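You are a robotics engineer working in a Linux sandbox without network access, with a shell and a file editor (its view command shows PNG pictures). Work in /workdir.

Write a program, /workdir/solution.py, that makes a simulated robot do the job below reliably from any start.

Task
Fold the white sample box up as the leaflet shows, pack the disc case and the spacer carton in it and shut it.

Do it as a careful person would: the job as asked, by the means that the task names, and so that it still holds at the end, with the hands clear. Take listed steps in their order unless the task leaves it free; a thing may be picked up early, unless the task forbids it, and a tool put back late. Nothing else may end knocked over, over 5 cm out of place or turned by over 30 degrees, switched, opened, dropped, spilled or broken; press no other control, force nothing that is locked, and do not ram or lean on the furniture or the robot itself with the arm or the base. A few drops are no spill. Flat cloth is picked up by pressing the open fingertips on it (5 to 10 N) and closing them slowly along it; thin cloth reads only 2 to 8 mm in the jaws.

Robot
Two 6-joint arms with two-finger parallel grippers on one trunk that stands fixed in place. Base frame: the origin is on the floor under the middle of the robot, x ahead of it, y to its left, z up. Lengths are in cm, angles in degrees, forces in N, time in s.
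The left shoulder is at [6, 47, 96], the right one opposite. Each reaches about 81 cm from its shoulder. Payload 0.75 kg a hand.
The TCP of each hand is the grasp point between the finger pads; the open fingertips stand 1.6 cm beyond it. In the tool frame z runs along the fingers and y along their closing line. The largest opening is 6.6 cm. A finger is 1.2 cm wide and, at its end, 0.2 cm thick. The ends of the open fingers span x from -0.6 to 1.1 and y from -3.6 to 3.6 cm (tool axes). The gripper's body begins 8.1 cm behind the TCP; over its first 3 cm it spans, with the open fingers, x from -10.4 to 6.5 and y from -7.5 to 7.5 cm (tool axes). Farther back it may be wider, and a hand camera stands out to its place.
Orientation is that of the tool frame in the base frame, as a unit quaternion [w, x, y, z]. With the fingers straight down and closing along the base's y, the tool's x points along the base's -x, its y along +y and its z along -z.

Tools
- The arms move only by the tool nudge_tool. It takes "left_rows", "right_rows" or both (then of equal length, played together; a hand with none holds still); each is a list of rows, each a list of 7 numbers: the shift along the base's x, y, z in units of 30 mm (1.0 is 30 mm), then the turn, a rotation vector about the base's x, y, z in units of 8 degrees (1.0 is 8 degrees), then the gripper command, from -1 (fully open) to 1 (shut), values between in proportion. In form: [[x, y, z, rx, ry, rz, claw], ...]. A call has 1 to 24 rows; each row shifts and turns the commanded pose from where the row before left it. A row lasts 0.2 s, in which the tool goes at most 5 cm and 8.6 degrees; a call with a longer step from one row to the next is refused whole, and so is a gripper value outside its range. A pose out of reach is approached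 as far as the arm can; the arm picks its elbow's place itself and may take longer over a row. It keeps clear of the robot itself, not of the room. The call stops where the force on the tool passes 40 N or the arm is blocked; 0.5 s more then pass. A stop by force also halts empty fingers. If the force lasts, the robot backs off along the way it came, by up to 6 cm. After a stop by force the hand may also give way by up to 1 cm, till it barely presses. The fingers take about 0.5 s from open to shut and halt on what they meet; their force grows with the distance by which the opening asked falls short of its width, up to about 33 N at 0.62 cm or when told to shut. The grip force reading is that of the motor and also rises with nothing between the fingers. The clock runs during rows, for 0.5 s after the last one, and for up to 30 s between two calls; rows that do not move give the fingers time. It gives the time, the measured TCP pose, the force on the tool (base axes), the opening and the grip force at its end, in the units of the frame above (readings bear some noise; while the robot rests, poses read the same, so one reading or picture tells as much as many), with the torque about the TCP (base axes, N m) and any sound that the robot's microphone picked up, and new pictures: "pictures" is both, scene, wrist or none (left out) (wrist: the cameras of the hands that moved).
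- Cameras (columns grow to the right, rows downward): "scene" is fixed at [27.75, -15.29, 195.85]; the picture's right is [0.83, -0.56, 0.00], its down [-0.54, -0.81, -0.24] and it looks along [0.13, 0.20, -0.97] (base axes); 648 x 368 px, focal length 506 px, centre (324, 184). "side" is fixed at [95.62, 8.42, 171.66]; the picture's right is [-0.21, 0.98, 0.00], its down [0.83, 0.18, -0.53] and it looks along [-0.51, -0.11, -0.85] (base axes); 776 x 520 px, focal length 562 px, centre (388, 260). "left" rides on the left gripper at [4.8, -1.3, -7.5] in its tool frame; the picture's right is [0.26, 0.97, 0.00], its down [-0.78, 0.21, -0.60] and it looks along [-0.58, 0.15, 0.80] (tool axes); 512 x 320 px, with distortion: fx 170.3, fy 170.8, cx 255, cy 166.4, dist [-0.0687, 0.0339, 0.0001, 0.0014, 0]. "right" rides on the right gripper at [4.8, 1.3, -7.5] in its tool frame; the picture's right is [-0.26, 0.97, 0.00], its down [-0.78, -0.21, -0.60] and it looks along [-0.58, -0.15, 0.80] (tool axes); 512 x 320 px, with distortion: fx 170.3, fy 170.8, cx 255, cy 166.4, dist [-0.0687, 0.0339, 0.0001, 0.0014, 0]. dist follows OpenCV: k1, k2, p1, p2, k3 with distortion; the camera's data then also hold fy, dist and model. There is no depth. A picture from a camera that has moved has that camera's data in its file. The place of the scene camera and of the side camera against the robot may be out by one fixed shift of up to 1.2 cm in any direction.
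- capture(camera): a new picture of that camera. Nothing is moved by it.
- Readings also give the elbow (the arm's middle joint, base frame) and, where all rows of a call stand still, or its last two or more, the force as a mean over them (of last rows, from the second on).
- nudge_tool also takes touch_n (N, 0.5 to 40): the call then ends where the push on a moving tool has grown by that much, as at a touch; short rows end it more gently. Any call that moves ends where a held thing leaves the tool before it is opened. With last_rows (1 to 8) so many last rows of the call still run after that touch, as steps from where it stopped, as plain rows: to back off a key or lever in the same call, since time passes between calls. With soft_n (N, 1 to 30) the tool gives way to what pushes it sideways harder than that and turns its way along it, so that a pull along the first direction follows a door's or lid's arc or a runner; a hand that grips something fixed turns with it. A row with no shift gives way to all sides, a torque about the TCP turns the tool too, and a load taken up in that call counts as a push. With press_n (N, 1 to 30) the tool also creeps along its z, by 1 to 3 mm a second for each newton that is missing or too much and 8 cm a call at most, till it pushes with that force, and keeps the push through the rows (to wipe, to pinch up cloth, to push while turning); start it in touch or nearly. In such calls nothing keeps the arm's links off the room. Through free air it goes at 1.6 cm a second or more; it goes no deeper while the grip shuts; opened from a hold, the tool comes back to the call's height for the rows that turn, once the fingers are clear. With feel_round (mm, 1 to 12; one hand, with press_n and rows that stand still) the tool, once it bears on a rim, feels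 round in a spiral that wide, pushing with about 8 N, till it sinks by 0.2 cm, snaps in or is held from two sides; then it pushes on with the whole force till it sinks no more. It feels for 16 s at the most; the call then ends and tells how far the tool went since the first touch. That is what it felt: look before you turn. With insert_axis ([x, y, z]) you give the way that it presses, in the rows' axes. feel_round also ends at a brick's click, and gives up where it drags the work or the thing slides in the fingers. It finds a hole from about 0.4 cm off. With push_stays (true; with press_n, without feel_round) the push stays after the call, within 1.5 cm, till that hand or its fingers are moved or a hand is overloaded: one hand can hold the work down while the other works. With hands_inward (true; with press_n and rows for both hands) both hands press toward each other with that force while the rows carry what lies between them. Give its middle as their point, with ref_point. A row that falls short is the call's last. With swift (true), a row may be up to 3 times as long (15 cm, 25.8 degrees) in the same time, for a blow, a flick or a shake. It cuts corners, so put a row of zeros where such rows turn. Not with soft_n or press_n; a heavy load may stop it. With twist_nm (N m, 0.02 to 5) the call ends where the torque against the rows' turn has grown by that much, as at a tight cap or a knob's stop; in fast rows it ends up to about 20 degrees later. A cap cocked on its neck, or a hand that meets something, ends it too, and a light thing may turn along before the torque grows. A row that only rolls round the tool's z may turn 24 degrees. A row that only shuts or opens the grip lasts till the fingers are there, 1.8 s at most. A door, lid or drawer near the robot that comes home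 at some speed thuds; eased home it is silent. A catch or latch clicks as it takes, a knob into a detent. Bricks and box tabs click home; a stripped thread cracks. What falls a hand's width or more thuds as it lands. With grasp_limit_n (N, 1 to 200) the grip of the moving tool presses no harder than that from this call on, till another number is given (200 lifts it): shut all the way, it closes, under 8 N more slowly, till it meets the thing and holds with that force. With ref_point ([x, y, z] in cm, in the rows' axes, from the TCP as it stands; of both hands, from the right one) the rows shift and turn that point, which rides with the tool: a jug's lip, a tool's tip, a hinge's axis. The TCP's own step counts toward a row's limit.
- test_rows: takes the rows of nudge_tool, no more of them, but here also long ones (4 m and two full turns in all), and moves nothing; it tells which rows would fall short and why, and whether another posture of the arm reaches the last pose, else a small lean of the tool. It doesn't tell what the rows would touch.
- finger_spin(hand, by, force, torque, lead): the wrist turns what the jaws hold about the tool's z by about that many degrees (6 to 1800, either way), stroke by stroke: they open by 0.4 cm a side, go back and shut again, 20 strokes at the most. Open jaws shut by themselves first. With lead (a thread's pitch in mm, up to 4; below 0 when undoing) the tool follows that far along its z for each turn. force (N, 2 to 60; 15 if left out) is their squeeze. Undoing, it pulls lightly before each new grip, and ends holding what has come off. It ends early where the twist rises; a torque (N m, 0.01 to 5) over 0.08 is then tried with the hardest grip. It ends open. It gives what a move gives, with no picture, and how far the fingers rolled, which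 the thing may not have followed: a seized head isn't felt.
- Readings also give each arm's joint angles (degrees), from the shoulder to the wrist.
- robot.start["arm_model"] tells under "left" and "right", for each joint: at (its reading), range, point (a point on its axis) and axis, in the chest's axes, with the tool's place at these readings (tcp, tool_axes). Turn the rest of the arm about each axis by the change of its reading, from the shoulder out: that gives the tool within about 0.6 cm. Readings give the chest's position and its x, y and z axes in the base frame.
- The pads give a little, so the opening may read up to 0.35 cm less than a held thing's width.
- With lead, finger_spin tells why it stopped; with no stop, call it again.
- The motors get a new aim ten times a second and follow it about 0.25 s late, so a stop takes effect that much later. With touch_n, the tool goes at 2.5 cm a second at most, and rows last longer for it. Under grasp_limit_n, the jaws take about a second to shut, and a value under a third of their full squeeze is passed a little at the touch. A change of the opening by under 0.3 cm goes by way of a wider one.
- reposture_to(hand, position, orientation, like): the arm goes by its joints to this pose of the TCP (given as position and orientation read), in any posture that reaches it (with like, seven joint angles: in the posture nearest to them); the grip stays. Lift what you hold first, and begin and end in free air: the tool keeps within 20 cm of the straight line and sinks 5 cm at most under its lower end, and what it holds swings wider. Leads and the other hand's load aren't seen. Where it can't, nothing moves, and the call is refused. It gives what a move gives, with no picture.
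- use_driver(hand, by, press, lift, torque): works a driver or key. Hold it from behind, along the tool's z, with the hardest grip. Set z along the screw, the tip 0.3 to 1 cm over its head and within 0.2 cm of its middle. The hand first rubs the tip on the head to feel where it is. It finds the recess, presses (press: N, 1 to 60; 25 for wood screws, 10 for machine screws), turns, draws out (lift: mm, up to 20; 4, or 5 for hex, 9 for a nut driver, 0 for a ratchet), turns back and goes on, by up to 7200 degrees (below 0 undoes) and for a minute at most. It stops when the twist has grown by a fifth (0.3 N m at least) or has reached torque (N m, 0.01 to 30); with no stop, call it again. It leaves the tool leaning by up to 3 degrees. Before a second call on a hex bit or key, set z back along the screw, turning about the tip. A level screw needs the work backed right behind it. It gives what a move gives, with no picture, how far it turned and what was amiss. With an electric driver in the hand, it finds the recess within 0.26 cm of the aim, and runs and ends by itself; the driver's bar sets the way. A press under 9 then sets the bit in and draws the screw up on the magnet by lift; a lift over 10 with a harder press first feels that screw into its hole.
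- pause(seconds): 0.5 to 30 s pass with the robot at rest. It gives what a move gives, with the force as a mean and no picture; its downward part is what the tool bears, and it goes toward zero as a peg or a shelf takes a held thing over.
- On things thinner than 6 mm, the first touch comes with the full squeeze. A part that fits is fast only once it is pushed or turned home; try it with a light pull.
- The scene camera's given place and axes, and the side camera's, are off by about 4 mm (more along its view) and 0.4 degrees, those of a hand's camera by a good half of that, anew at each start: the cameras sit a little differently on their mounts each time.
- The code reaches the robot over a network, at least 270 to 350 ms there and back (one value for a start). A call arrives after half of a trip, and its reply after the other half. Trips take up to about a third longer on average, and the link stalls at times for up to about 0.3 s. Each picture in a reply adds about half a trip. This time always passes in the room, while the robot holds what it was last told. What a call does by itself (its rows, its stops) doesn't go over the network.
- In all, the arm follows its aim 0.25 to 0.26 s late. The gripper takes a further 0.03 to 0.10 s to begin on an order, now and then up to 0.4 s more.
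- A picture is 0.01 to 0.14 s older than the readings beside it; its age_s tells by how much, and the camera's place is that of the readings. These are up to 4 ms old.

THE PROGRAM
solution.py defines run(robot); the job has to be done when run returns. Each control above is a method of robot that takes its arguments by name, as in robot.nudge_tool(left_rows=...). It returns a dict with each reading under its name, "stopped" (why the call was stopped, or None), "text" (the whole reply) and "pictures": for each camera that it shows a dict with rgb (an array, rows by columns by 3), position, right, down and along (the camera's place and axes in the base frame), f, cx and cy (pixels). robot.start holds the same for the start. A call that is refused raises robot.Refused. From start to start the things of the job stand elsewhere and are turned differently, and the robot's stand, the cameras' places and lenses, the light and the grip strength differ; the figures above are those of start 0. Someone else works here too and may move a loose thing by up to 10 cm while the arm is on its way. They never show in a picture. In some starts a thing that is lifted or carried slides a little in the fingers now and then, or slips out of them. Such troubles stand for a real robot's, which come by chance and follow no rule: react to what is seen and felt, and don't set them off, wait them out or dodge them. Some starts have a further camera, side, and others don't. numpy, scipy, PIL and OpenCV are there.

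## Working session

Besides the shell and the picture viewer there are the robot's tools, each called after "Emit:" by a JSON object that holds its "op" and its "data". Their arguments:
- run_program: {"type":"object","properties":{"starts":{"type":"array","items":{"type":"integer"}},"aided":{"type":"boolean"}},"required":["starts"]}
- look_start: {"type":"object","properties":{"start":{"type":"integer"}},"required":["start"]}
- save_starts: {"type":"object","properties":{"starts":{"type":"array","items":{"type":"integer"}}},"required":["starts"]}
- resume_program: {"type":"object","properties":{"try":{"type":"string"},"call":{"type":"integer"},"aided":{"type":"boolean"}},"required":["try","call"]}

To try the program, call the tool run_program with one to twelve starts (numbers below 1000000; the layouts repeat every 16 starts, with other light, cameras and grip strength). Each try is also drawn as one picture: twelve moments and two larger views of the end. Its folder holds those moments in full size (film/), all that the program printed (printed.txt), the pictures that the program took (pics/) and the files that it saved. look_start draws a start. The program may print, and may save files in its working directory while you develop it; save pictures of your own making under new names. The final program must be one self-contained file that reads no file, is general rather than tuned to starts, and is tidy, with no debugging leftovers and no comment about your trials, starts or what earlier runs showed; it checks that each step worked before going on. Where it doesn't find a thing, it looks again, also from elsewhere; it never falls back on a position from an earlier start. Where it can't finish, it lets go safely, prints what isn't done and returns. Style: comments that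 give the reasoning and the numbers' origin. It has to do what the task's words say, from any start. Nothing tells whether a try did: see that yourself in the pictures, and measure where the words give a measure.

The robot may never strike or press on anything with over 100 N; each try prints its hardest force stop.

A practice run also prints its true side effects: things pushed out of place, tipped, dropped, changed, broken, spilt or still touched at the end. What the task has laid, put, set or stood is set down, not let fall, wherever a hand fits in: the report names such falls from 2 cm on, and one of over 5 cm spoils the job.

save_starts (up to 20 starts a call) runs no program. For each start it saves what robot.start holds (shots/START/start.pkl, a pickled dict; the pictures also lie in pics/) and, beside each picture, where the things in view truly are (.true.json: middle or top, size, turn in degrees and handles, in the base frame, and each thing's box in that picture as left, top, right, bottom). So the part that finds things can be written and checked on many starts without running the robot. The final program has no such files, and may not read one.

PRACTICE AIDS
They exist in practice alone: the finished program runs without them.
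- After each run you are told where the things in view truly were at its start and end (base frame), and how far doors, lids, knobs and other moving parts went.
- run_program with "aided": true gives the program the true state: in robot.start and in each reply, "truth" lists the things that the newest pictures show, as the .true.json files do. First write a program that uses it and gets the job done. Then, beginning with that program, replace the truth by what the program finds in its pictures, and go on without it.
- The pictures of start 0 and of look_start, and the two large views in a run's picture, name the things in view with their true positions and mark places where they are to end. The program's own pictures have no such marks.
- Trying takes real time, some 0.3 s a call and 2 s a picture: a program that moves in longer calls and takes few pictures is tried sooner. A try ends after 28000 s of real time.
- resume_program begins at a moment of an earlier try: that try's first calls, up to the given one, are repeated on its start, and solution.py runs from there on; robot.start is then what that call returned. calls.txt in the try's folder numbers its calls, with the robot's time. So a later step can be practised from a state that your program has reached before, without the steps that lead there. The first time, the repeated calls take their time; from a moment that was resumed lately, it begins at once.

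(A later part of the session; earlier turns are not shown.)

```bash
cd /workdir; ls; wc -l src/*.py; grep -E "TRIAL|^  t " runs/063_start134/out.txt | cut -c1-200 | head -150
```

```text
bak
dev
pics
runs
shots
solution.py
src
start0
    62 src/a_base.py
   151 src/b_arm.py
   129 src/c_box.py
   338 src/d_vision.py
   114 src/e_rig.py
   194 src/f_plan.py
   279 src/g_ways.py
   306 src/h_find.py
   398 src/i_fold.py
   243 src/j_pack.py
   108 src/k_job.py
  2322 total
TRIAL (-1.75, 0, -1) 12 1.05 0 24.0
  t -3.5 real -2.5 ang 0.1 gap 6.07 g4 F [ 0.  3. 23.] M -0.57 planted [-8.17 -1.56  0.37] [38.0, 11.4]
  t -1.0 real -0.4 ang 2.5 gap 6.06 g4 F [-0. -2. 23.] M -0.65 planted [-8.19 -1.56  0.39] [38.0, 11.4]
  t -1.0 real -0.4 ang 2.6 gap 6.04 g10 F [ 1. -0. 21.] M -0.59 planted [-8.18 -1.57  0.39] [38.0, 11.4]
  t 0.5 real 0.8 ang 3.9 gap 6.02 g11 F [-0.  1. 24.] M -0.78 planted [-8.2  -1.56  0.4 ] [38.0, 11.4]
  t 2.5 real 2.4 ang 6.0 gap 6.02 g11 F [ 1. -0. 21.] M -0.62 planted [-8.21 -1.56  0.39] [38.0, 11.4]
  t 4.5 real 4.2 ang 8.1 gap 6.01 g11 F [-1. -3. 21.] M -0.71 planted [-8.19 -1.58  0.38] [38.0, 11.4]
  t 6.5 real 6.0 ang 10.1 gap 6.00 g10 F [-1. -2. 20.] M -0.72 planted [-8.2  -1.57  0.37] [38.0, 11.4]
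  t 8.6 real 7.7 ang 12.1 gap 5.99 g11 F [-1. -1. 20.] M -0.70 planted [-8.2  -1.58  0.41] [38.0, 11.4]
  t 9.6 real 8.4 ang 0.1 gap 4.57 g0 F [ 0. -0. 20.] M -0.37 planted [-8.24 -1.57  0.39] [38.0, 11.4]
TRIAL (-1.75, 0, -1) 12 1.05 -1 24.0
  t -4.0 real -2.6 ang 0.1 gap 6.26 g5 F [ 1. -1. 22.] M 0.30 planted [-8.37 -1.65  0.4 ] [37.9, 11.3]
  t -1.5 real -0.9 ang 0.2 gap 5.98 g5 F [ 0. -1. 19.] M -0.48 planted [-8.44 -1.61  0.39] [37.9, 11.3]
  t -1.5 real -0.9 ang 0.2 gap 5.96 g11 F [-1. -2. 20.] M -0.52 planted [-8.44 -1.62  0.39] [37.9, 11.3]
  t 0.0 real 0.1 ang 0.5 gap 5.95 g11 F [ 0. -3. 23.] M -0.74 planted [-8.45 -1.61  0.39] [37.9, 11.3]
  t 2.0 real 1.8 ang 0.1 gap 4.64 g0 F [ 1. -3. 20.] M -0.52 planted [-8.46 -1.63  0.39] [37.9, 11.3]
TRIAL (-1.75, 0, -1) 16 1.05 0 24.0
  t -3.0 real -2.0 ang 0.7 gap 6.08 g4 F [ 1. -4. 20.] M -0.48 planted [-8.12 -1.76  0.4 ] [37.9, 11.4]
  t -0.5 real 0.0 ang 3.0 gap 6.07 g3 F [-1. -3. 24.] M -0.75 planted [-8.15 -1.75  0.39] [37.9, 11.4]
  t -0.5 real 0.0 ang 3.1 gap 6.04 g16 F [-0. -3. 21.] M -0.62 planted [-8.15 -1.75  0.4 ] [37.9, 11.4]
  t 1.0 real 1.4 ang 4.1 gap 5.81 g14 F [-1. -4. 20.] M -0.55 planted [-8.3  -1.72  0.39] [38.0, 11.5]
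  t 3.0 real 3.1 ang 5.9 gap 5.80 g13 F [-1. -3. 19.] M -0.53 planted [-8.3  -1.71  0.37] [38.0, 11.5]
  t 5.0 real 4.7 ang 0.6 gap 4.64 g0 F [ 0. -2. 22.] M -0.43 planted [-8.38 -1.7   0.37] [37.9, 11.5]
TRIAL (-1.75, 0, -1) 8 1.05 0 24.0
  t -3.2 real -2.2 ang 0.6 gap 6.12 g4 F [-0. -2. 19.] M -0.46 planted [-8.08 -1.74  0.37] [38.0, 11.6]
  t -0.7 real -0.2 ang 3.0 gap 6.12 g4 F [-1. -5. 18.] M -0.50 planted [-8.06 -1.73  0.38] [37.9, 11.6]
  t -0.7 real -0.3 ang 3.0 gap 6.11 g6 F [-0. -3. 17.] M -0.45 planted [-8.06 -1.72  0.38] [37.9, 11.6]
  t 0.8 real 1.1 ang 4.7 gap 6.10 g6 F [-1. -3. 20.] M -0.58 planted [-8.09 -1.71  0.38] [37.9, 11.6]
  t 2.8 real 2.9 ang 6.7 gap 6.10 g7 F [-0. -3. 19.] M -0.56 planted [-8.07 -1.7   0.37] [37.9, 11.6]
  t 4.8 real 4.5 ang 8.6 gap 6.08 g5 F [-0. -0. 20.] M -0.59 planted [-8.09 -1.68  0.36] [37.9, 11.6]
  t 6.8 real 6.3 ang 10.5 gap 6.07 g7 F [-1. -1. 19.] M -0.68 planted [-8.08 -1.71  0.38] [37.9, 11.6]
  t 8.8 real 7.5 ang 0.0 gap 4.63 g0 F [ 1.  1. 22.] M -0.45 planted [-8.06 -1.7   0.39] [37.9, 11.6]
TRIAL (-1.75, 0, 1) 12 1.05 0 24.0
  t -3.5 real -2.1 ang 0.1 gap 5.87 g4 F [ 0. -5. 19.] M -0.50 planted [-8.17 -1.88  0.4 ] [38.0, 11.7]
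  t -1.0 real -0.2 ang 2.4 gap 5.86 g3 F [-1. -1. 20.] M -0.48 planted [-8.19 -1.81  0.39] [37.9, 11.7]
  t -1.0 real -0.2 ang 2.4 gap 5.83 g11 F [-0. -4. 20.] M -0.54 planted [-8.2  -1.81  0.39] [37.9, 11.7]
  t 0.5 real 1.3 ang 4.1 gap 5.82 g11 F [-0. -3. 20.] M -0.54 planted [-8.18 -1.8   0.38] [37.9, 11.7]
  t 2.5 real 2.9 ang 5.9 gap 5.81 g10 F [-1. -1. 18.] M -0.54 planted [-8.21 -1.81  0.41] [37.9, 11.7]
  t 4.5 real 4.7 ang 8.1 gap 5.80 g10 F [-2. -1. 19.] M -0.47 planted [-8.21 -1.79  0.4 ] [37.9, 11.8]
  t 6.5 real 6.2 ang 9.7 gap 5.78 g11 F [-1. -5. 21.] M -0.67 planted [-8.2  -1.79  0.41] [37.9, 11.8]
  t 8.6 real 7.9 ang 0.1 gap 4.56 g0 F [ 0. -3. 22.] M -0.46 planted [-8.22 -1.78  0.43] [37.9, 11.8]
TRIAL (-1.75, 8, -1) 12 1.05 0 24.0
  t -2.5 real -1.9 ang 0.3 gap 6.07 g6 F [ 1. -1. 20.] M -0.46 planted [-8.11 -1.96  0.5 ] [38.0, 11.9]
  t 0.0 real 0.3 ang 3.0 gap 6.06 g5 F [ 1.  1. 22.] M -0.61 planted [-8.08 -1.94  0.52] [38.0, 11.9]
  t 0.0 real 0.3 ang 3.0 gap 6.04 g11 F [-0. -1. 23.] M -0.71 planted [-8.08 -1.95  0.51] [38.0, 11.9]
  t 1.5 real 1.5 ang 4.6 gap 6.02 g11 F [-0. -1. 21.] M -0.59 planted [-8.08 -1.95  0.52] [38.0, 11.9]
  t 3.5 real 3.5 ang 6.9 gap 6.02 g10 F [ 0. -2. 21.] M -0.68 planted [-8.05 -1.94  0.52] [38.0, 11.9]
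  t 5.5 real 5.3 ang 8.9 gap 6.01 g10 F [-0. -2. 19.] M -0.62 planted [-8.06 -1.91  0.52] [38.0, 11.9]
  t 7.5 real 7.1 ang 11.1 gap 5.99 g12 F [-1. -0. 22.] M -0.81 planted [-8.06 -1.93  0.51] [38.0, 11.9]
  t 9.5 real 8.0 ang 0.0 gap 4.58 g0 F [ 2. -0. 21.] M -0.40 planted [-8.08 -1.93  0.52] [37.9, 11.9]
TRIAL (-1.75, -8, -1) 12 1.05 0 24.0
  t -2.2 real -1.8 ang 0.2 gap 6.10 g6 F [ 2. -0. 20.] M -0.55 planted [-8.07 -1.14  0.46] [38.0, 11.9]
  t 0.2 real 0.2 ang 2.8 gap 6.08 g6 F [ 2.  1. 21.] M -0.54 planted [-8.07 -1.12  0.48] [38.0, 11.9]
  t 0.2 real 0.2 ang 2.8 gap 6.07 g11 F [ 1.  1. 21.] M -0.54 planted [-8.07 -1.12  0.48] [38.0, 11.9]
  t 1.8 real 1.4 ang 4.1 gap 6.06 g11 F [ 1.  2. 21.] M -0.57 planted [-8.07 -1.12  0.49] [38.0, 11.9]
  t 3.8 real 3.2 ang 6.3 gap 6.05 g11 F [-0. -2. 20.] M -0.63 planted [-8.06 -1.12  0.49] [38.0, 11.9]
  t 5.8 real 4.8 ang 8.3 gap 6.04 g10 F [ 0.  1. 20.] M -0.65 planted [-8.05 -1.12  0.49] [38.0, 11.9]
  t 7.8 real 6.7 ang 10.5 gap 6.02 g10 F [-0.  1. 19.] M -0.54 planted [-8.04 -1.12  0.5 ] [38.0, 12.0]
  t 9.8 real 8.3 ang 12.3 gap 6.01 g11 F [-1.  2. 21.] M -0.69 planted [-8.02 -1.12  0.5 ] [38.0, 12.0]
  t 10.8 real 9.1 ang 13.4 gap 6.00 g11 F [-1. -4. 21.] M -0.69 planted [-8.02 -1.12  0.5 ] [38.0, 12.0]
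```

```bash
cd /workdir; cat src/i_fold.py
```

```text
# ---------------------------------------------------------------- folding

PRESS = 24.0     # a planted fingertip holds about half of this sideways


def peak_for(rest):
    """A crease springs back to five eighths of the angle that it was bent to, less 4 degrees. Its
    friction also keeps it at any angle up to 15 degrees short of that."""
    return (rest + 4) / 0.625


class Folder(Finder):
    """The steps that fold the blank."""

    def __init__(self, robot):
        super().__init__(robot)
        self.roles = make_roles()
        self.todo = list(self.roles)
        self.set = {}       # the angles to which flaps have sprung back

    def choose(self, step):
        """Hands and settings for a step. If none will do, the box is moved to where some will."""
        for _ in range(4):
            plan = self.plan(self.roles[step]) or not self.handles() and self.plan(self.roles[step], least=-0.7)
            if plan:
                self.park(*(hand for hand in HANDS if hand not in dict(plan)))
                return plan
            self.relocate([step] + [other for other in self.todo if other != step and other in self.roles])
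        raise Failed("no hand reaches the %s" % step)

    def handles(self):
        return [flap for flap in SIDES + LID_FLAPS if self.tracker.angles()[flap] > 45]

    def find_place(self, steps, pinch):
        """The nearest place to which the box can be drawn and where most of the next steps can be
        done: the boxes on the way there, the hand and the settings of its pinch."""
        B, c = self.tracker.box()
        outline = marks(fold(self.tracker.angles()))[0][::3]
        footing = np.array([(x, y, 0) for x in (-4, 4) for y in (0, 12)])

        def room(box):
            return min(self.clearance(outline @ box[0].T + box[1], 0) - 2, -self.table.distance(footing @ box[0].T + box[1]).max())

        moves = [(x, y, yaw) for x in range(-24, 25, 2) for y in range(-30, 31, 2) for yaw in range(-63, 64, 7)]
        least, best, most = min(0, room((B, c)) - 0.01), None, 0
        for x, y, yaw in sorted(moves, key=lambda m: np.hypot(np.hypot(m[0], m[1]), 0.3 * m[2])):
            end = rot(EZ, yaw) @ B, c + vec(x, y, 0)
            if not (26 < end[1][0] < 56 and abs(end[1][1]) < 25) or room(end) < 0:
                continue
            if not all(self.plan(self.roles[step], end, 1.0) for step in steps[most::-1]):
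                continue
            way = [(rot(EZ, s * yaw) @ B, c + s * vec(x, y, 0)) for s in np.linspace(0, 1, 8)]
            if min(map(room, way)) < least:
                continue
            pinches = []
            for hand in HANDS:
                costs = np.full((len(way), len(pinch.cost)), np.inf)
                for row, box in zip(costs, way):
                    index, cost, _ = self.options(hand, pinch, box, 0, ())
                    row[index] = cost
                pinches.append((costs.max(0).min(), hand, costs.max(0).argmin()))
            cost, hand, index = min(pinches)
            if cost < np.inf:
                best, most = (way, hand, pinch.settings[index]), most + 1
                while most < len(steps) and self.plan(self.roles[steps[most]], end, 1.0):
                    most += 1
                if most == len(steps):
                    break
        self.found = most
        return best

    def relocate(self, steps):
        """Draws the box over the table by one of its upright flaps."""
        place = self.handles() and self.find_place(steps, pinch_role(self.handles(), self.tracker.angles()))
        if not place:
            raise Failed("the box cannot be brought to where a hand reaches the %s" % steps[0])
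        way, hand, settings = place
        self.park(HANDS[hand == "left"])
        p, R = self.pinch(hand, settings)
        self.move(hand, *((c + B @ (p + 0.1 * EZ), B @ R) for B, c in way), step=1)
        self.settle(hand, within=0.3)
        self.note("drawn", hand, self.found)
        self.tracker.put(*way[-1])
        self.unpinch(hand, settings)
        self.measure(hand, {settings[0]: (self.tracker.angles()[settings[0]], 3)}, 1.5)

    def pinch(self, hand, settings):
        angles = self.tracker.angles()
        self.approach(hand, *pinch_pose(settings, angles, 5), 3.5)
        self.go(hand, pinch_pose(settings, angles), (None, None, 0), (), (), (), grasp_limit_n=25)
        if not 0.05 < self.arms[hand].gap < 0.6:
            raise Stopped("the fingers missed the %s" % settings[0])
        return pinch_pose(settings, angles)

    def unpinch(self, hand, settings):
        """Leaves a flap as far folded as it will stay; its friction keeps it where it is left."""
        flap, angles = settings[0], self.tracker.angles()
        if self.set.get(flap, 0) > 75:
            angles[flap] = 89 if flap in SIDES else self.set[flap]
            self.go(hand, (*pinch_pose(settings, angles), None, 0 * EZ), (), step=0.3)
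            self.tracker.expect(flap, angles[flap], 2)
        self.go(hand, (*pinch_pose(settings, angles), 3.5), (), pinch_pose(settings, angles, 5))

    def approach(self, hand, p, R, opening):
        """Takes a hand to a pose in free air by the box, and corrects it by its own camera."""
        if np.linalg.norm(self.local(hand)[0] - p) > 3 or np.trace(self.local(hand)[1].T @ R) < 2.8:
            self.travel(hand, *self.world(p, R)[:2], opening)
        self.go(hand, (p, R, opening))
        self.sight(hand, p, R)

    def sight(self, hand, p, R):
        for _ in range(3):
            self.settle(hand, *self.world(p, R)[:2])
            self.watch(hand)
            if np.linalg.norm(self.local(hand)[0] - p) < 0.35:
                break

    def measure(self, hand, guesses, slid=0.5):
        """Finds the box again, and the angles of hinges given as name: (guess, spread)."""
        self.tracker.disturb(slid, 3 * slid)
        for hinge, (guess, spread) in guesses.items():
            self.tracker.expect(hinge, guess, spread)
        if slid > 0.6:
            self.look("scene")
        view = self.look(hand)
        for hinge, (guess, spread) in guesses.items():
            self.tracker.scan(view, hinge, guess, spread)

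    def bent(self, flap):
        angles = self.tracker.angles()
        return angles[flap] + (angles["top"] if flap == "inner" else 0)

    def plant(self, hand, p, R, force):
        """Sets the fingertips down lightly, and only then presses: near its shoulder an arm is so
        stiff that 3 mm make 15 N. Returns how much higher than expected they have come to stand."""
        self.go(hand, (p, R), (None, None, None, -7 * EZ), step=0.4)
        higher = np.clip(self.local(hand)[0][2] - p[2], -0.6, 0.6)
        self.go(hand, (p + higher * EZ, R, None, -force * EZ), ())
        self.note("planted %.2f" % higher, hand, force)
        return higher

    def level(self, hand, flap, pose, tilt):
        """Rolls the pressed hand until the outer fingertip only just bears on the table. The
        torque about the TCP tells how the load is shared. Returns the tilt that was found."""
        arm, axis = self.arms[hand], self.tracker.box()[0] @ cross(PANELS[flap][2], EZ)
        below = False       # whether the outer tip has been felt to bear
        for _ in range(14):
            outer = 0.5 + 100 * axis @ self.reply[hand + "_moment"] / (PRESS * arm.gap)
            below |= outer > 0.3
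            if below and outer < 0.3 or tilt < -7:
                break
            self.note("level %.2f" % outer, hand, tilt)
            tilt += (0.5 if outer > 0.75 else 0.25) if below else -0.7
            self.go(hand, pose(tilt), ())
        return tilt

    def stroke(self, hand, flap, settings, grip):
        """Plants one fingertip inside the hinge, nips the flap's edge with the other one and rolls
        the hand over the planted tip."""
        arm, (depth, _, inset), angle = self.arms[hand], edge_of(flap), self.bent(flap)
        flat = angle < 6
        inset += 0.85 * (flap == "inner" and not flat)      # now on the front wall, so that both hinges bend
        span = inset + depth * np.cos(np.radians(angle))
        tilt, wide = np.interp(angle, (6, 6.1, 10, 18), (-3, -0.5, 0, 3)), min(OPEN, span + 0.6 + angle / 30)
        grip, higher = np.interp(angle, (6, 25), (grip, 7)), 0.0

        def pose(tilt, gap=wide, lift=0.0):
            return straddle(flap, settings, inset, tilt, gap, lift + higher)[:2]

        self.approach(hand, *pose(tilt, wide, 1.5 + depth * np.sin(np.radians(angle))), wide)
        self.sight(hand, *pose(tilt, wide, 0.8))
        higher = self.plant(hand, *pose(tilt), np.interp(angle, (6, 25), (PRESS, 17)))
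        if flat:
            tilt = self.level(hand, flap, pose, tilt)
        self.go(hand, (None, None, span - 1.5), pose(tilt, (span + wide) / 2), pose(tilt, span), (), (), (),
                grasp_limit_n=5 if flat else grip)
        self.note("shut", hand, span)
        if flat:
            peak, tilt = self.pry(hand, pose, tilt, span, grip)
        else:
            tilt = self.roll_up(hand, pose, tilt)
            peak = tilt + np.degrees(np.arccos(np.clip((arm.gap - inset * np.cos(np.radians(tilt))) / depth, 0, 1))) - 8
        # The flap is let go while the box is still held down, lest its spring push the box away.
        arm.opening = arm.gap
        self.go(hand, (*pose(tilt, arm.gap), None, -9 * EZ), (*pose(tilt, OPEN), OPEN), (None, None, None, 0 * EZ), pose(tilt, OPEN, 1), step=0.4)
        self.go(hand, pose(0, OPEN, 5.5))
        rest = max(angle, 0.625 * peak - 9 * (1 + 0.5 * (flap == "inner")))
        self.measure(hand, {flap: (rest, 8 if flat else 12)}, 1.0 if peak > 90 else 0.4)

    def pry(self, hand, pose, tilt, span, grip):
        """On a flat flap only friction carries the edge. It is scarcest at 14 to 17 degrees, where
        the crease begins to yield, so the hand goes slowly there; what little set a slipped stroke
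        leaves lets the next one get the fingertip under the edge. Returns the angle to which the
        flap has come, and the hand's tilt."""
        gap, peak = min(span, self.arms[hand].gap + 0.1), 0
        if gap > span - 0.7:
            self.go(hand, pose(tilt + 1, gap), pose(tilt + 2.5, gap))
            for tilts in (tilt + np.r_[2.5, 2.5, 4, 6, 8, np.arange(10, 18, 0.7)], (19, 22, 25, 28), (31, 34, 37, 40)):
                self.go(hand, *(pose(t, gap * (1 - 0.05 * (t / 33) ** 2)) for t in tilts), grasp_limit_n=grip)
                self.note("tilt", hand, tilts[-1])
                tilt = tilts[-1]
                if self.reply[hand + "_grip_force"] < 3:
                    break
                peak = 1.2 * tilt
        return peak, tilt

    def roll_up(self, hand, pose, tilt):
        """The edge of a flap that stands ajar slides up the finger once it meets it steeply enough.
        So the jaws shut on as long as they can, and the hand rolls on whenever they stall."""
        arm = self.arms[hand]
        while tilt < 38:
            gap = arm.gap
            if gap < arm.opening + 0.5 and arm.opening > 1.6:
                end = max(1.2, arm.opening - 1.2)
                self.go(hand, *((*pose(tilt, g), g) for g in ((gap + end) / 2, end)), (), ())
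            else:
                tilts = np.linspace(tilt, 40 if gap < 1.8 else min(40, tilt + 9), 12 if gap < 1.8 else 5)[1:]
                self.go(hand, *(pose(t, gap) for t in tilts))
                tilt = tilts[-1]
            self.note("roll", hand, tilt)
        return tilt

    def overbend(self, hand, flap, settings, peak, seconds=8):
        """Plants one fingertip as far inside the hinge as the jaws allow, and with the other one
        presses the standing flap down toward it. The lever is two thirds of that inset, which
        keeps the hand's tilt under 42 degrees."""
        depth, angle = edge_of(flap)[0], self.bent(flap)
        double = flap == "inner"        # its two hinges act like one between them, above the board
        shift, rise, higher = 0.35 * double, 0.35 * double, 0.0
        inset = min(5.0 if double else 5.6, 6.1 - (depth + shift) * np.cos(np.radians(angle)))
        lever, inward = 0.67 * inset - CARD / 2 - rise, -PANELS[flap][2]
        if inset < depth - 0.3:         # the flap's edge would meet the planted finger
            peak = min(peak, 157)

        def pose(tilt, gap, lift=0.0):
            return straddle(flap, settings, inset + shift, tilt, gap, lift + higher)

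        self.approach(hand, *pose(3, OPEN, 6.2))
        self.go(hand, pose(3, OPEN, 0.7))
        higher = self.plant(hand, *pose(3, OPEN)[:2], 18)
        way = []
        for theta in np.radians(np.arange(peak, angle, -6)[::-1]):
            side = CARD / 2 + rise
            x, z = inset + lever * np.cos(theta) + side * np.sin(theta), rise + lever * np.sin(theta) - side * np.cos(theta) - CARD / 2
            help_ = 2 * np.sin(theta) * np.clip((np.degrees(theta) - angle) / 40, 0, 1)
            way.append((*pose(np.degrees(np.arctan2(z, x)), np.hypot(x, z)), help_ * inward - 18 * EZ))
        self.go(hand, *way, (), step=1, grasp_limit_n=200)
        self.note("over", hand, peak)
        self.call("pause", seconds=seconds)
        self.note("held", hand, peak)
        self.go(hand, *((*point[:3], -10 * EZ) for point in way[::-2]), (None, None, None, 0 * EZ), step=1)
        self.go(hand, pose(20, 6.2, 1), pose(3, OPEN, 3), pose(3, OPEN, 6.2), (pose(3, OPEN, 6.5)[0] + 3 * inward,))
        # A side that is laid right over swings its ears outward, as they meet the blank.
        ears = {ear: (np.interp(peak, (140, 165), (0, -35)), 10) for ear in EARS if PANELS[ear][0] == flap}
        self.measure(hand, {flap: (max(angle, 0.625 * peak - 9 * (1 + double)), 6), **ears}, 1.0)

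    def crease(self, flap, goal, within=4):
        """Bends a flap that lies flat until it stays at the angle goal."""
        extra = 0
        for attempt in range(20):
            angle = self.set[flap] = self.bent(flap)
            if angle > goal - within:
                return
            (hand, settings), = self.choose(flap)
            try:
                if angle < 50:
                    self.stroke(hand, flap, settings, (12, 11, 13, 10)[attempt % 4])
                else:
                    self.overbend(hand, flap, settings, min(178, peak_for(goal) + 8 + 12 * (flap == "inner") + extra))
                    extra += min(4, goal - self.bent(flap))
            except Stopped:
                self.withdraw(hand)
                self.measure(hand, {flap: (angle + 10, 15)}, 1.5)
        raise Failed("the %s would not stay folded" % flap)

    def hold(self, hand, p, R, gap):
        """Presses the blank to the table with both fingertips."""
        self.approach(hand, p + HOVER * EZ, R, gap)
        self.go(hand, (p + 0.7 * EZ,))
        self.go(hand, (p,), (None, None, None, -14 * EZ), step=0.4)

    def let_go(self, hand):
        self.go(hand, (None, None, None, 0 * EZ), (self.local(hand)[0] + HOVER * EZ,))

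    def push(self, hand, poses, limit=6.0):
        """Follows poses against a resistance. The arm gives way by up to a centimetre for 3 N, so
        the force that it is missing is added as it goes, up to limit."""
        arm = self.arms[hand]
        for pose in poses:
            J = arm.fk(arm.q)[2][:3]
            miss = (arm.target()[0] - arm.pose()[0]) * [1, 1, 0]
            load = arm.load + 0.7 * np.linalg.solve(J / STIFFNESS @ J.T, miss)
            self.move(hand, (*self.world(*pose)[:3], load * min(1, limit / (np.linalg.norm(load) + 1e-9))), step=1)
            self.note("push", hand, np.linalg.norm(arm.load))

    def fold_ear(self, ear, goal=89):
        """One hand pinches the side and presses it down while the other one pushes the ear round."""
        (hand, R), (holder, settings) = self.choose(ear)
        side, peak = PANELS[ear][0], peak_for(goal) + 6
        if self.in_way(hand, holder, pinch_pose(settings, self.tracker.angles())):
            self.park(hand)
        self.pinch(holder, settings)
        self.go(holder, pinch_pose(settings, {side: HELD}), (None, None, None, -12 * EZ), step=0.3)
        self.tracker.expect(side, HELD, 3)
        for _ in range(3):
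            angle = self.tracker.angles()[ear]
            angle = -62 if angle < 20 else angle - 25
            self.approach(hand, *ear_pose(ear, R, HELD, angle, 3.5))
            self.go(hand, *(ear_pose(ear, R, HELD, a) for a in np.arange(angle, 135, 12)))
            self.push(hand, [ear_pose(ear, R, HELD, peak)] * 3, 3)
            self.go(hand, *((*ear_pose(ear, R, HELD, a), 0 * EZ) for a in np.arange(peak, 62, -15)), ear_pose(ear, R, HELD, 65, 4))
            self.measure(hand, {ear: (goal, 7), side: (HELD, 3)}, 0.2)
            if self.tracker.angles()[ear] > goal - 7:
                break
            peak = min(165, peak + goal - self.tracker.angles()[ear])
        else:
            raise Failed("the %s would not stay folded" % ear)
        self.unpinch(holder, settings)

    def in_way(self, hand, holder, spot):
        arm = self.arms[holder]
        q = arm.ik(*self.world(*spot)[:2])[0] - arm.error
        return between(self.balls(hand, self.arms[hand].q), self.balls(holder, q)) < 9

    def brace(self, step):
        """Chooses both hands for a step and has the second one hold the floor down."""
        (hand, settings), (holder, spot), *rest = self.choose(step)
        if not self.arms[holder].load.any() or np.linalg.norm(self.local(holder)[0] - spot[0]) > 1 or np.trace(self.local(holder)[1].T @ spot[1]) < 2.9:
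            for each in HANDS:
                if self.arms[each].load.any():
                    self.let_go(each)
            if self.in_way(hand, holder, spot):
                self.park(hand)
            self.hold(holder, *spot)
        return hand, settings, *rest

    def raise_front(self):
        """Lifts the front wall by the inner wall, so that it stays ajar and a fingertip gets under it."""
        hand, settings = self.brace("raise")
        angle = self.tracker.angles()["front"]
        self.approach(hand, *front_pinch(settings, angle, 4.5)[:2], 4)
        self.go(hand, (*front_pinch(settings, angle)[:2], 4), (None, None, 0), (), (), (), grasp_limit_n=20)
        self.note("pinched", hand, 0)
        self.go(hand, *(front_pinch(settings, a) for a in np.linspace(angle, 42, 8)), step=0.5)
        self.note("raised", hand, 50)
        self.call("pause", seconds=4)
        self.go(hand, *(front_pinch(settings, a) for a in (34, 26, 18)), (None, None, 4), (), (*front_pinch(settings, 18, 4.5)[:2], OPEN))
        self.measure(hand, {"front": (20, 5), "inner": (self.tracker.angles()["inner"] - 5, 5)}, 0.2)

    def lock_front(self):
        """Raises the front wall with the outer finger, then rolls the inner wall over the ears
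        with the inner finger and squeezes its tabs into the slots."""
        hand, settings, (helper, (top, R)) = self.brace("front")
        clicks = self.clicks
        angle = self.tracker.angles()["front"]
        u, z = spoke(5.9, angle)
        self.approach(hand, *front_pose(settings, u + 1.2, z + HOVER, 32, OPEN))
        self.go(hand, front_pose(settings, u + 1.2, max(z - 0.8, 0.5), 32, OPEN))
        self.settle(hand)
        self.note("beside", hand, 0)
        self.go(hand, *(front_lift(settings, a) for a in np.arange(angle - 5, 70, 6)), step=0.7, grasp_limit_n=25)
        self.note("lift", hand, 70)
        self.push(hand, [front_lift(settings, a) for a in (76, 82, 84, 84)], 4)
        self.push(hand, [front_roll(settings, a) for a in (70, 85, 100, 110, 120, 130, 140, 150, 160, 170, 180)], 4)
        self.go(hand, (None, None, 0), (), (), ())
        self.note("squeezed", hand, 0)
        for hinge, angle in (("front", 90), ("top", 55), ("inner", 124)):
            self.tracker.expect(hinge, angle, 1)
        self.let_go(helper)
        self.approach(helper, top + 3.5 * EZ, R, 0)
        self.go(helper, (top + 0.8 * EZ,))
        self.go(helper, (top,))
        # The inner wall only slides down while the jaws ease off. A light press brings its tabs
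        # to the floor, the squeeze then draws them over the slots, and a hard press snaps them in.
        for press in (27, 30, 32):
            self.go(helper, (None, None, None, -15 * EZ), (), step=0.3)
            self.go(hand, (None, None, 1.02), (), (), (None, None, 1.35), ())
            self.note("open", hand, 1.35)
            self.arms[hand].goal = self.arms[hand].q.copy()
            self.go(hand, (front_roll(settings, 180)[0], None, 1.35), (None, None, 0), (), (), (), grasp_limit_n=200)
            self.note("squeezed", hand, 0)
            self.go(helper, (None, None, None, -press * EZ), ())
            self.note("pressed", helper, press)
            self.go(hand, (None, None, 1.02), (), (), (None, None, 1.35), ())
            self.note("open", hand, 1.35)
            if self.clicks > clicks:
                break
        self.go(hand, (None, None, 0), (), (), (), (None, None, 1.02), (), (), (None, None, 1.35), ())     # for the second tab
        self.let_go(helper)
        p, R, _ = front_roll(settings, 180)
        self.go(hand, (p, R, None, 0 * EZ), (p, R, 2.6), (), (p + 6 * EZ,), (None, None, OPEN))
        if self.clicks == clicks:
            self.measure(hand, {"front": (52, 8), "top": (30, 8), "inner": (88, 8)}, 0.6)
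            raise Stopped("the front wall's tabs have not clicked home")
        for hinge in ("front", "top", "inner", *SIDES, *EARS[2:]):
            self.tracker.expect(hinge, 90, 0.7)
        self.measure(hand, {}, 0.6)
```

```bash
cd /workdir; cat dev/flat.py | head -40; python3 dev/flat.py 062 | cut -c1-170 | head -90; cat dev/e.py
```

```text
import re,sys,glob
import numpy as np
for f in sorted(glob.glob('runs/%s*/out.txt'%sys.argv[1])):
    L=open(f).read().split('\n'); rows={}; ang=0
    for i,l in enumerate(L):
        if l.startswith('===='): step=l.split(' ',2)[2].strip()
        if ' chose ' in l and step.split()[-1] in('side','inner','tuck','wing'):
            c=re.sub(r"np\.\w+\(([^)]*)\)|[()']",r'\1',l.split('chose ')[1].strip()).replace(', ',','); c=c[0]+c[c.index(',',c.index(',')+1):]
        m=re.search(r' shut (\S+) gap (\S+) g(\d+) F \[(.*?)\] miss \[(.*?)\]',l)
        if m:
            m2=re.search(r' tilt (\S+) gap (\S+) g(\d+)',L[i+1])
            if m2 : rows.setdefault((step,c),[]).append((float(m[2])-float(m[1]),float(m2[1])-17.7,float(m2[2])-float(m[1]),int(m2[3]),float(m[4].split()[2]),float(m[5].split()[2])))
            elif 'roll' not in L[i+1] and float(m[2])<float(m[1])-.7: rows.setdefault((step,c),[]).append((float(m[2])-float(m[1]),np.nan,-2,0,float(m[4].split()[2]),float(m[5].split()[2])))
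    for k,v in rows.items():
        v=np.array(v); print(f[-11:-8],'%-10s %-7s'%k,'n%2d'%len(v),'held %2d'%(v[:,3]>3).sum(),'nipped %2d'%(v[:,0]>-.7).sum(),'dgap %5.2f tilt0 %4.1f Fz %2.0f mz %5.2f'%(np.median(v[:,0]),np.nanmedian(v[:,1]),*np.median(v[:,4:],0)))
128 right side l,0,1   n 6 held  1 nipped  6 dgap -0.10 tilt0 -1.8 Fz 20 mz -0.10
128 left side  l,15,1  n 3 held  2 nipped  3 dgap -0.21 tilt0 -2.0 Fz 24 mz  0.05
128 inner      r,15,1  n 2 held  2 nipped  2 dgap  0.31 tilt0 -3.8 Fz 25 mz -0.08
128 tuck       l,0,1   n 2 held  1 nipped  2 dgap -0.18 tilt0 -2.4 Fz 16 mz -0.03
128 left wing  l,0,-1  n 1 held  1 nipped  1 dgap  0.00 tilt0 -2.5 Fz 25 mz  0.01
128 right wing l,0,1   n 1 held  1 nipped  1 dgap  0.00 tilt0 -1.8 Fz 21 mz -0.07
129 left side  l,0,-1  n 4 held  2 nipped  4 dgap -0.19 tilt0 -3.2 Fz 22 mz  0.08
129 right side l,0,1   n 1 held  1 nipped  1 dgap  0.19 tilt0 -2.0 Fz 19 mz -0.11
129 inner      r,0,-1  n 1 held  1 nipped  1 dgap  0.28 tilt0 -2.8 Fz 23 mz -0.09
129 tuck       l,0,1   n 1 held  1 nipped  1 dgap -0.32 tilt0 -2.3 Fz 23 mz -0.02
129 left wing  l,0,-1  n 7 held  1 nipped  7 dgap -0.01 tilt0 -2.5 Fz 22 mz  0.07
129 right wing l,0,1   n 1 held  1 nipped  1 dgap -0.08 tilt0 -2.0 Fz 19 mz -0.07
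130 left side  l,0,-1  n 2 held  1 nipped  2 dgap -0.19 tilt0 -2.3 Fz 20 mz  0.03
130 right side l,0,1   n 1 held  1 nipped  1 dgap -0.04 tilt0 -2.5 Fz 20 mz -0.03
130 inner      r,8,1   n 1 held  1 nipped  1 dgap -0.06 tilt0 -3.5 Fz 24 mz -0.06
130 tuck       l,8,1   n 1 held  1 nipped  1 dgap -0.10 tilt0 -2.3 Fz 28 mz -0.01
130 tuck       l,0,1   n 3 held  0 nipped  0 dgap -0.96 tilt0  nan Fz 24 mz  0.06
130 left wing  l,0,-1  n 1 held  1 nipped  1 dgap  0.02 tilt0 -2.0 Fz 22 mz  0.00
130 right wing l,0,1   n 1 held  1 nipped  1 dgap -0.10 tilt0 -2.8 Fz 20 mz  0.00
131 left side  l,0,-1  n 6 held  2 nipped  6 dgap -0.12 tilt0 -2.3 Fz 20 mz  0.05
131 right side l,0,1   n 2 held  1 nipped  2 dgap -0.16 tilt0 -2.8 Fz 21 mz -0.06
131 inner      r,15,1  n 3 held  2 nipped  3 dgap -0.07 tilt0 -2.5 Fz 24 mz -0.09
131 tuck       l,0,1   n 1 held  1 nipped  1 dgap -0.04 tilt0 -2.5 Fz 29 mz  0.08
131 tuck       l,8,1   n 2 held  0 nipped  0 dgap -1.34 tilt0  nan Fz 25 mz  0.04
131 left wing  l,0,-1  n 4 held  2 nipped  4 dgap  0.01 tilt0 -2.0 Fz 24 mz  0.10
131 right wing l,0,1   n 4 held  1 nipped  4 dgap -0.14 tilt0 -2.9 Fz 18 mz  0.07
132 left side  l,0,-1  n22 held  1 nipped 22 dgap -0.16 tilt0 -2.3 Fz 22 mz  0.09
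132 right side l,0,1   n10 held  1 nipped 10 dgap -0.10 tilt0 -2.8 Fz 20 mz -0.06
132 inner      r,0,-1  n 1 held  1 nipped  1 dgap -0.07 tilt0 -2.5 Fz 23 mz  0.00
132 tuck       l,0,1   n40 held  1 nipped  1 dgap -1.56 tilt0 -2.5 Fz 24 mz  0.03
132 tuck       l,-8,1  n 1 held  0 nipped  0 dgap -1.56 tilt0  nan Fz 24 mz  0.02
133 right side r,0,-1  n 2 held  1 nipped  2 dgap  0.01 tilt0 -2.1 Fz 22 mz  0.06
133 left side  l,0,1   n 2 held  1 nipped  2 dgap -0.10 tilt0 -2.6 Fz 22 mz  0.04
133 inner      l,8,-1  n 1 held  1 nipped  1 dgap -0.15 tilt0 -2.8 Fz 19 mz -0.08
133 tuck       l,0,1   n 2 held  1 nipped  2 dgap -0.06 tilt0 -2.5 Fz 22 mz  0.01
133 left wing  l,0,-1  n 1 held  1 nipped  1 dgap -0.20 tilt0 -2.5 Fz 19 mz -0.01
133 right wing l,8,1   n 1 held  0 nipped  1 dgap  0.12 tilt0 -1.5 Fz 18 mz -0.14
133 right wing l,0,1   n 1 held  1 nipped  1 dgap  0.21 tilt0 -1.8 Fz 18 mz -0.06
134 right side l,0,1   n 6 held  1 nipped  6 dgap -0.11 tilt0 -1.6 Fz 22 mz -0.03
134 left side  l,0,-1  n84 held  2 nipped 84 dgap -0.14 tilt0 -3.2 Fz 22 mz  0.17
136 tuck       l,0,1   n 1 held  1 nipped  1 dgap -0.07 tilt0 -2.5 Fz 25 mz  0.00
136 left side  r,-8,-1 n 1 held  1 nipped  1 dgap -0.16 tilt0 -7.2 Fz 24 mz -0.07
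136 right side l,-8,1  n 1 held  1 nipped  1 dgap -0.08 tilt0 -2.5 Fz 22 mz -0.01
136 inner      r,0,1   n 1 held  1 nipped  1 dgap -0.06 tilt0 -2.0 Fz 24 mz -0.05
136 left wing  l,0,1   n 1 held  1 nipped  1 dgap  0.12 tilt0 -7.2 Fz 23 mz  0.02
136 right wing l,0,1   n 1 held  1 nipped  1 dgap  0.09 tilt0 -2.0 Fz 19 mz -0.04
137 left side  l,8,1   n 1 held  1 nipped  1 dgap -0.57 tilt0 -7.2 Fz 18 mz -0.39
137 left side  l,15,1  n 2 held  1 nipped  0 dgap -1.00 tilt0 -7.2 Fz 18 mz -0.56
137 right side r,15,-1 n 4 held  1 nipped  4 dgap  0.01 tilt0 -3.2 Fz 22 mz -0.06
137 inner      r,15,1  n 1 held  1 nipped  1 dgap  0.12 tilt0 -2.3 Fz 21 mz -0.03
138 left side  l,0,-1  n 3 held  2 nipped  3 dgap -0.17 tilt0 -2.8 Fz 23 mz  0.15
138 right side l,0,1   n 2 held  2 nipped  2 dgap -0.06 tilt0 -1.8 Fz 21 mz -0.10
138 inner      r,8,1   n 3 held  3 nipped  3 dgap  0.55 tilt0 -3.7 Fz 24 mz -0.09
138 tuck       l,0,1   n 3 held  1 nipped  1 dgap -1.06 tilt0 -2.5 Fz 20 mz -0.03
138 left wing  l,0,1   n 1 held  1 nipped  1 dgap -0.10 tilt0 -2.5 Fz 25 mz  0.05
138 right wing l,0,1   n 1 held  1 nipped  1 dgap  0.20 tilt0 -2.3 Fz 17 mz -0.05
139 right side r,8,-1  n 4 held  2 nipped  4 dgap  0.02 tilt0 -2.8 Fz 22 mz  0.01
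139 left side  r,0,1   n 1 held  1 nipped  1 dgap -0.38 tilt0 -7.2 Fz 23 mz  0.03
139 inner      r,8,1   n 1 held  1 nipped  1 dgap -0.20 tilt0 -2.5 Fz 28 mz -0.02
139 tuck       l,0,1   n 2 held  1 nipped  2 dgap -0.12 tilt0 -2.0 Fz 26 mz  0.05
139 left wing  l,0,1   n 1 held  1 nipped  1 dgap  0.06 tilt0 -2.0 Fz 23 mz  0.02
139 right wing l,0,1   n 1 held  1 nipped  1 dgap  0.10 tilt0 -3.2 Fz 20 mz  0.00
140 right side l,0,1   n 2 held  1 nipped  2 dgap -0.06 tilt0 -2.4 Fz 20 mz -0.03
140 left side  l,0,1   n 1 held  1 nipped  1 dgap -0.06 tilt0 -1.8 Fz 26 mz  0.06
140 inner      r,8,1   n 1 held  1 nipped  1 dgap -0.12 tilt0 -2.3 Fz 21 mz  0.07
def trial(g,hand,flap,settings,grip=12,inset=1.05,dt=0,press=PRESS,load=0,fine=True):
    arm=g.arms[hand]; depth=edge_of(flap)[0]; span=inset+depth; wide=min(OPEN,span+.6); tilt=-3; higher=0
    def pose(tilt, gap=wide, lift=0.0): return straddle(flap, settings, inset, tilt, gap, lift + higher)[:2]
    print('TRIAL',settings,grip,inset,dt,press)
    g.approach(hand,*pose(tilt,wide,1.5),wide); g.sight(hand,*pose(tilt,wide,.8))
    higher=g.plant(hand,*pose(tilt),press); tilt=g.level(hand,flap,pose,tilt)+dt
    if dt: g.go(hand,pose(tilt),())
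    g.go(hand,(None,None,span-1.5),pose(tilt,(span+wide)/2),pose(tilt,span),(),(),(),grasp_limit_n=5)
    gap=min(span,arm.gap+.1); B=g.tracker.box()[0]; axis=B@cross(PANELS[flap][2],EZ)
    def line(t):
        p,R=g.local(hand); f=settings[2]; y=R[:,1]*f; pl=p-y*arm.gap/2; out=PANELS[flap][2]
        print('  t %.1f real %.1f ang %.1f gap %.2f g%.0f'%(t,np.degrees(np.arcsin(y[2])),g.robot.angles()[flap],arm.gap,g.reply[hand+'_grip_force']),'F',(arm.force@B).round(0),'M %.2f'%(axis@g.reply[hand+'_moment']),'planted',pl,g.robot.T['box']['centre'][:2])
    line(tilt); g.go(hand,pose(tilt+1,gap),pose(tilt+2.5,gap)); line(tilt+2.5)
    g.go(hand,(),(),grasp_limit_n=grip); line(tilt+2.5)
    for t in tilt+vec(4,6,8,10,12,13,14):
        g.go(hand,pose(t,gap*(1-.05*(t/33)**2))); line(t)
        if g.reply[hand+'_grip_force']<3 or g.robot.angles()[flap]>13: break
    g.go(hand,pose(2,arm.gap),step=.5); arm.opening=arm.gap
    g.go(hand,(None,None,None,-9*EZ),(*pose(2,OPEN),OPEN),(None,None,None,0*EZ),pose(2,OPEN,1.5),step=.4)
def run(robot):
    g=setup(robot,Job); g.quiet=1
    try:
        for kw in [dict(),dict(dt=-1),dict(grip=16),dict(grip=8),dict(settings=(-1.75,0,1)),dict(settings=(-1.75,8,-1)),dict(settings=(-1.75,-8,-1))]:
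            kw.setdefault('settings',(-1.75,0,-1))
            try: trial(g,'left','left side',**kw)
            except Stopped as e: print('stopped',e); g.withdraw('left')
    finally: flush(1)/workdir/dev/flat.py:15: RuntimeWarning: All-NaN slice encountered
  v=np.array(v); print(f[-11:-8],'%-10s %-7s'%k,'n%2d'%len(v),'held %2d'%(v[:,3]>3).sum(),'nipped %2d'%(v[:,0]>-.7).sum(),'dgap %5.2f tilt0 %4.1f Fz %2.0f mz %5.2f'%(np.median(v[:,0]),np.nanmedian(v[:,1]),*np.median(v[:,4:],0)))
```

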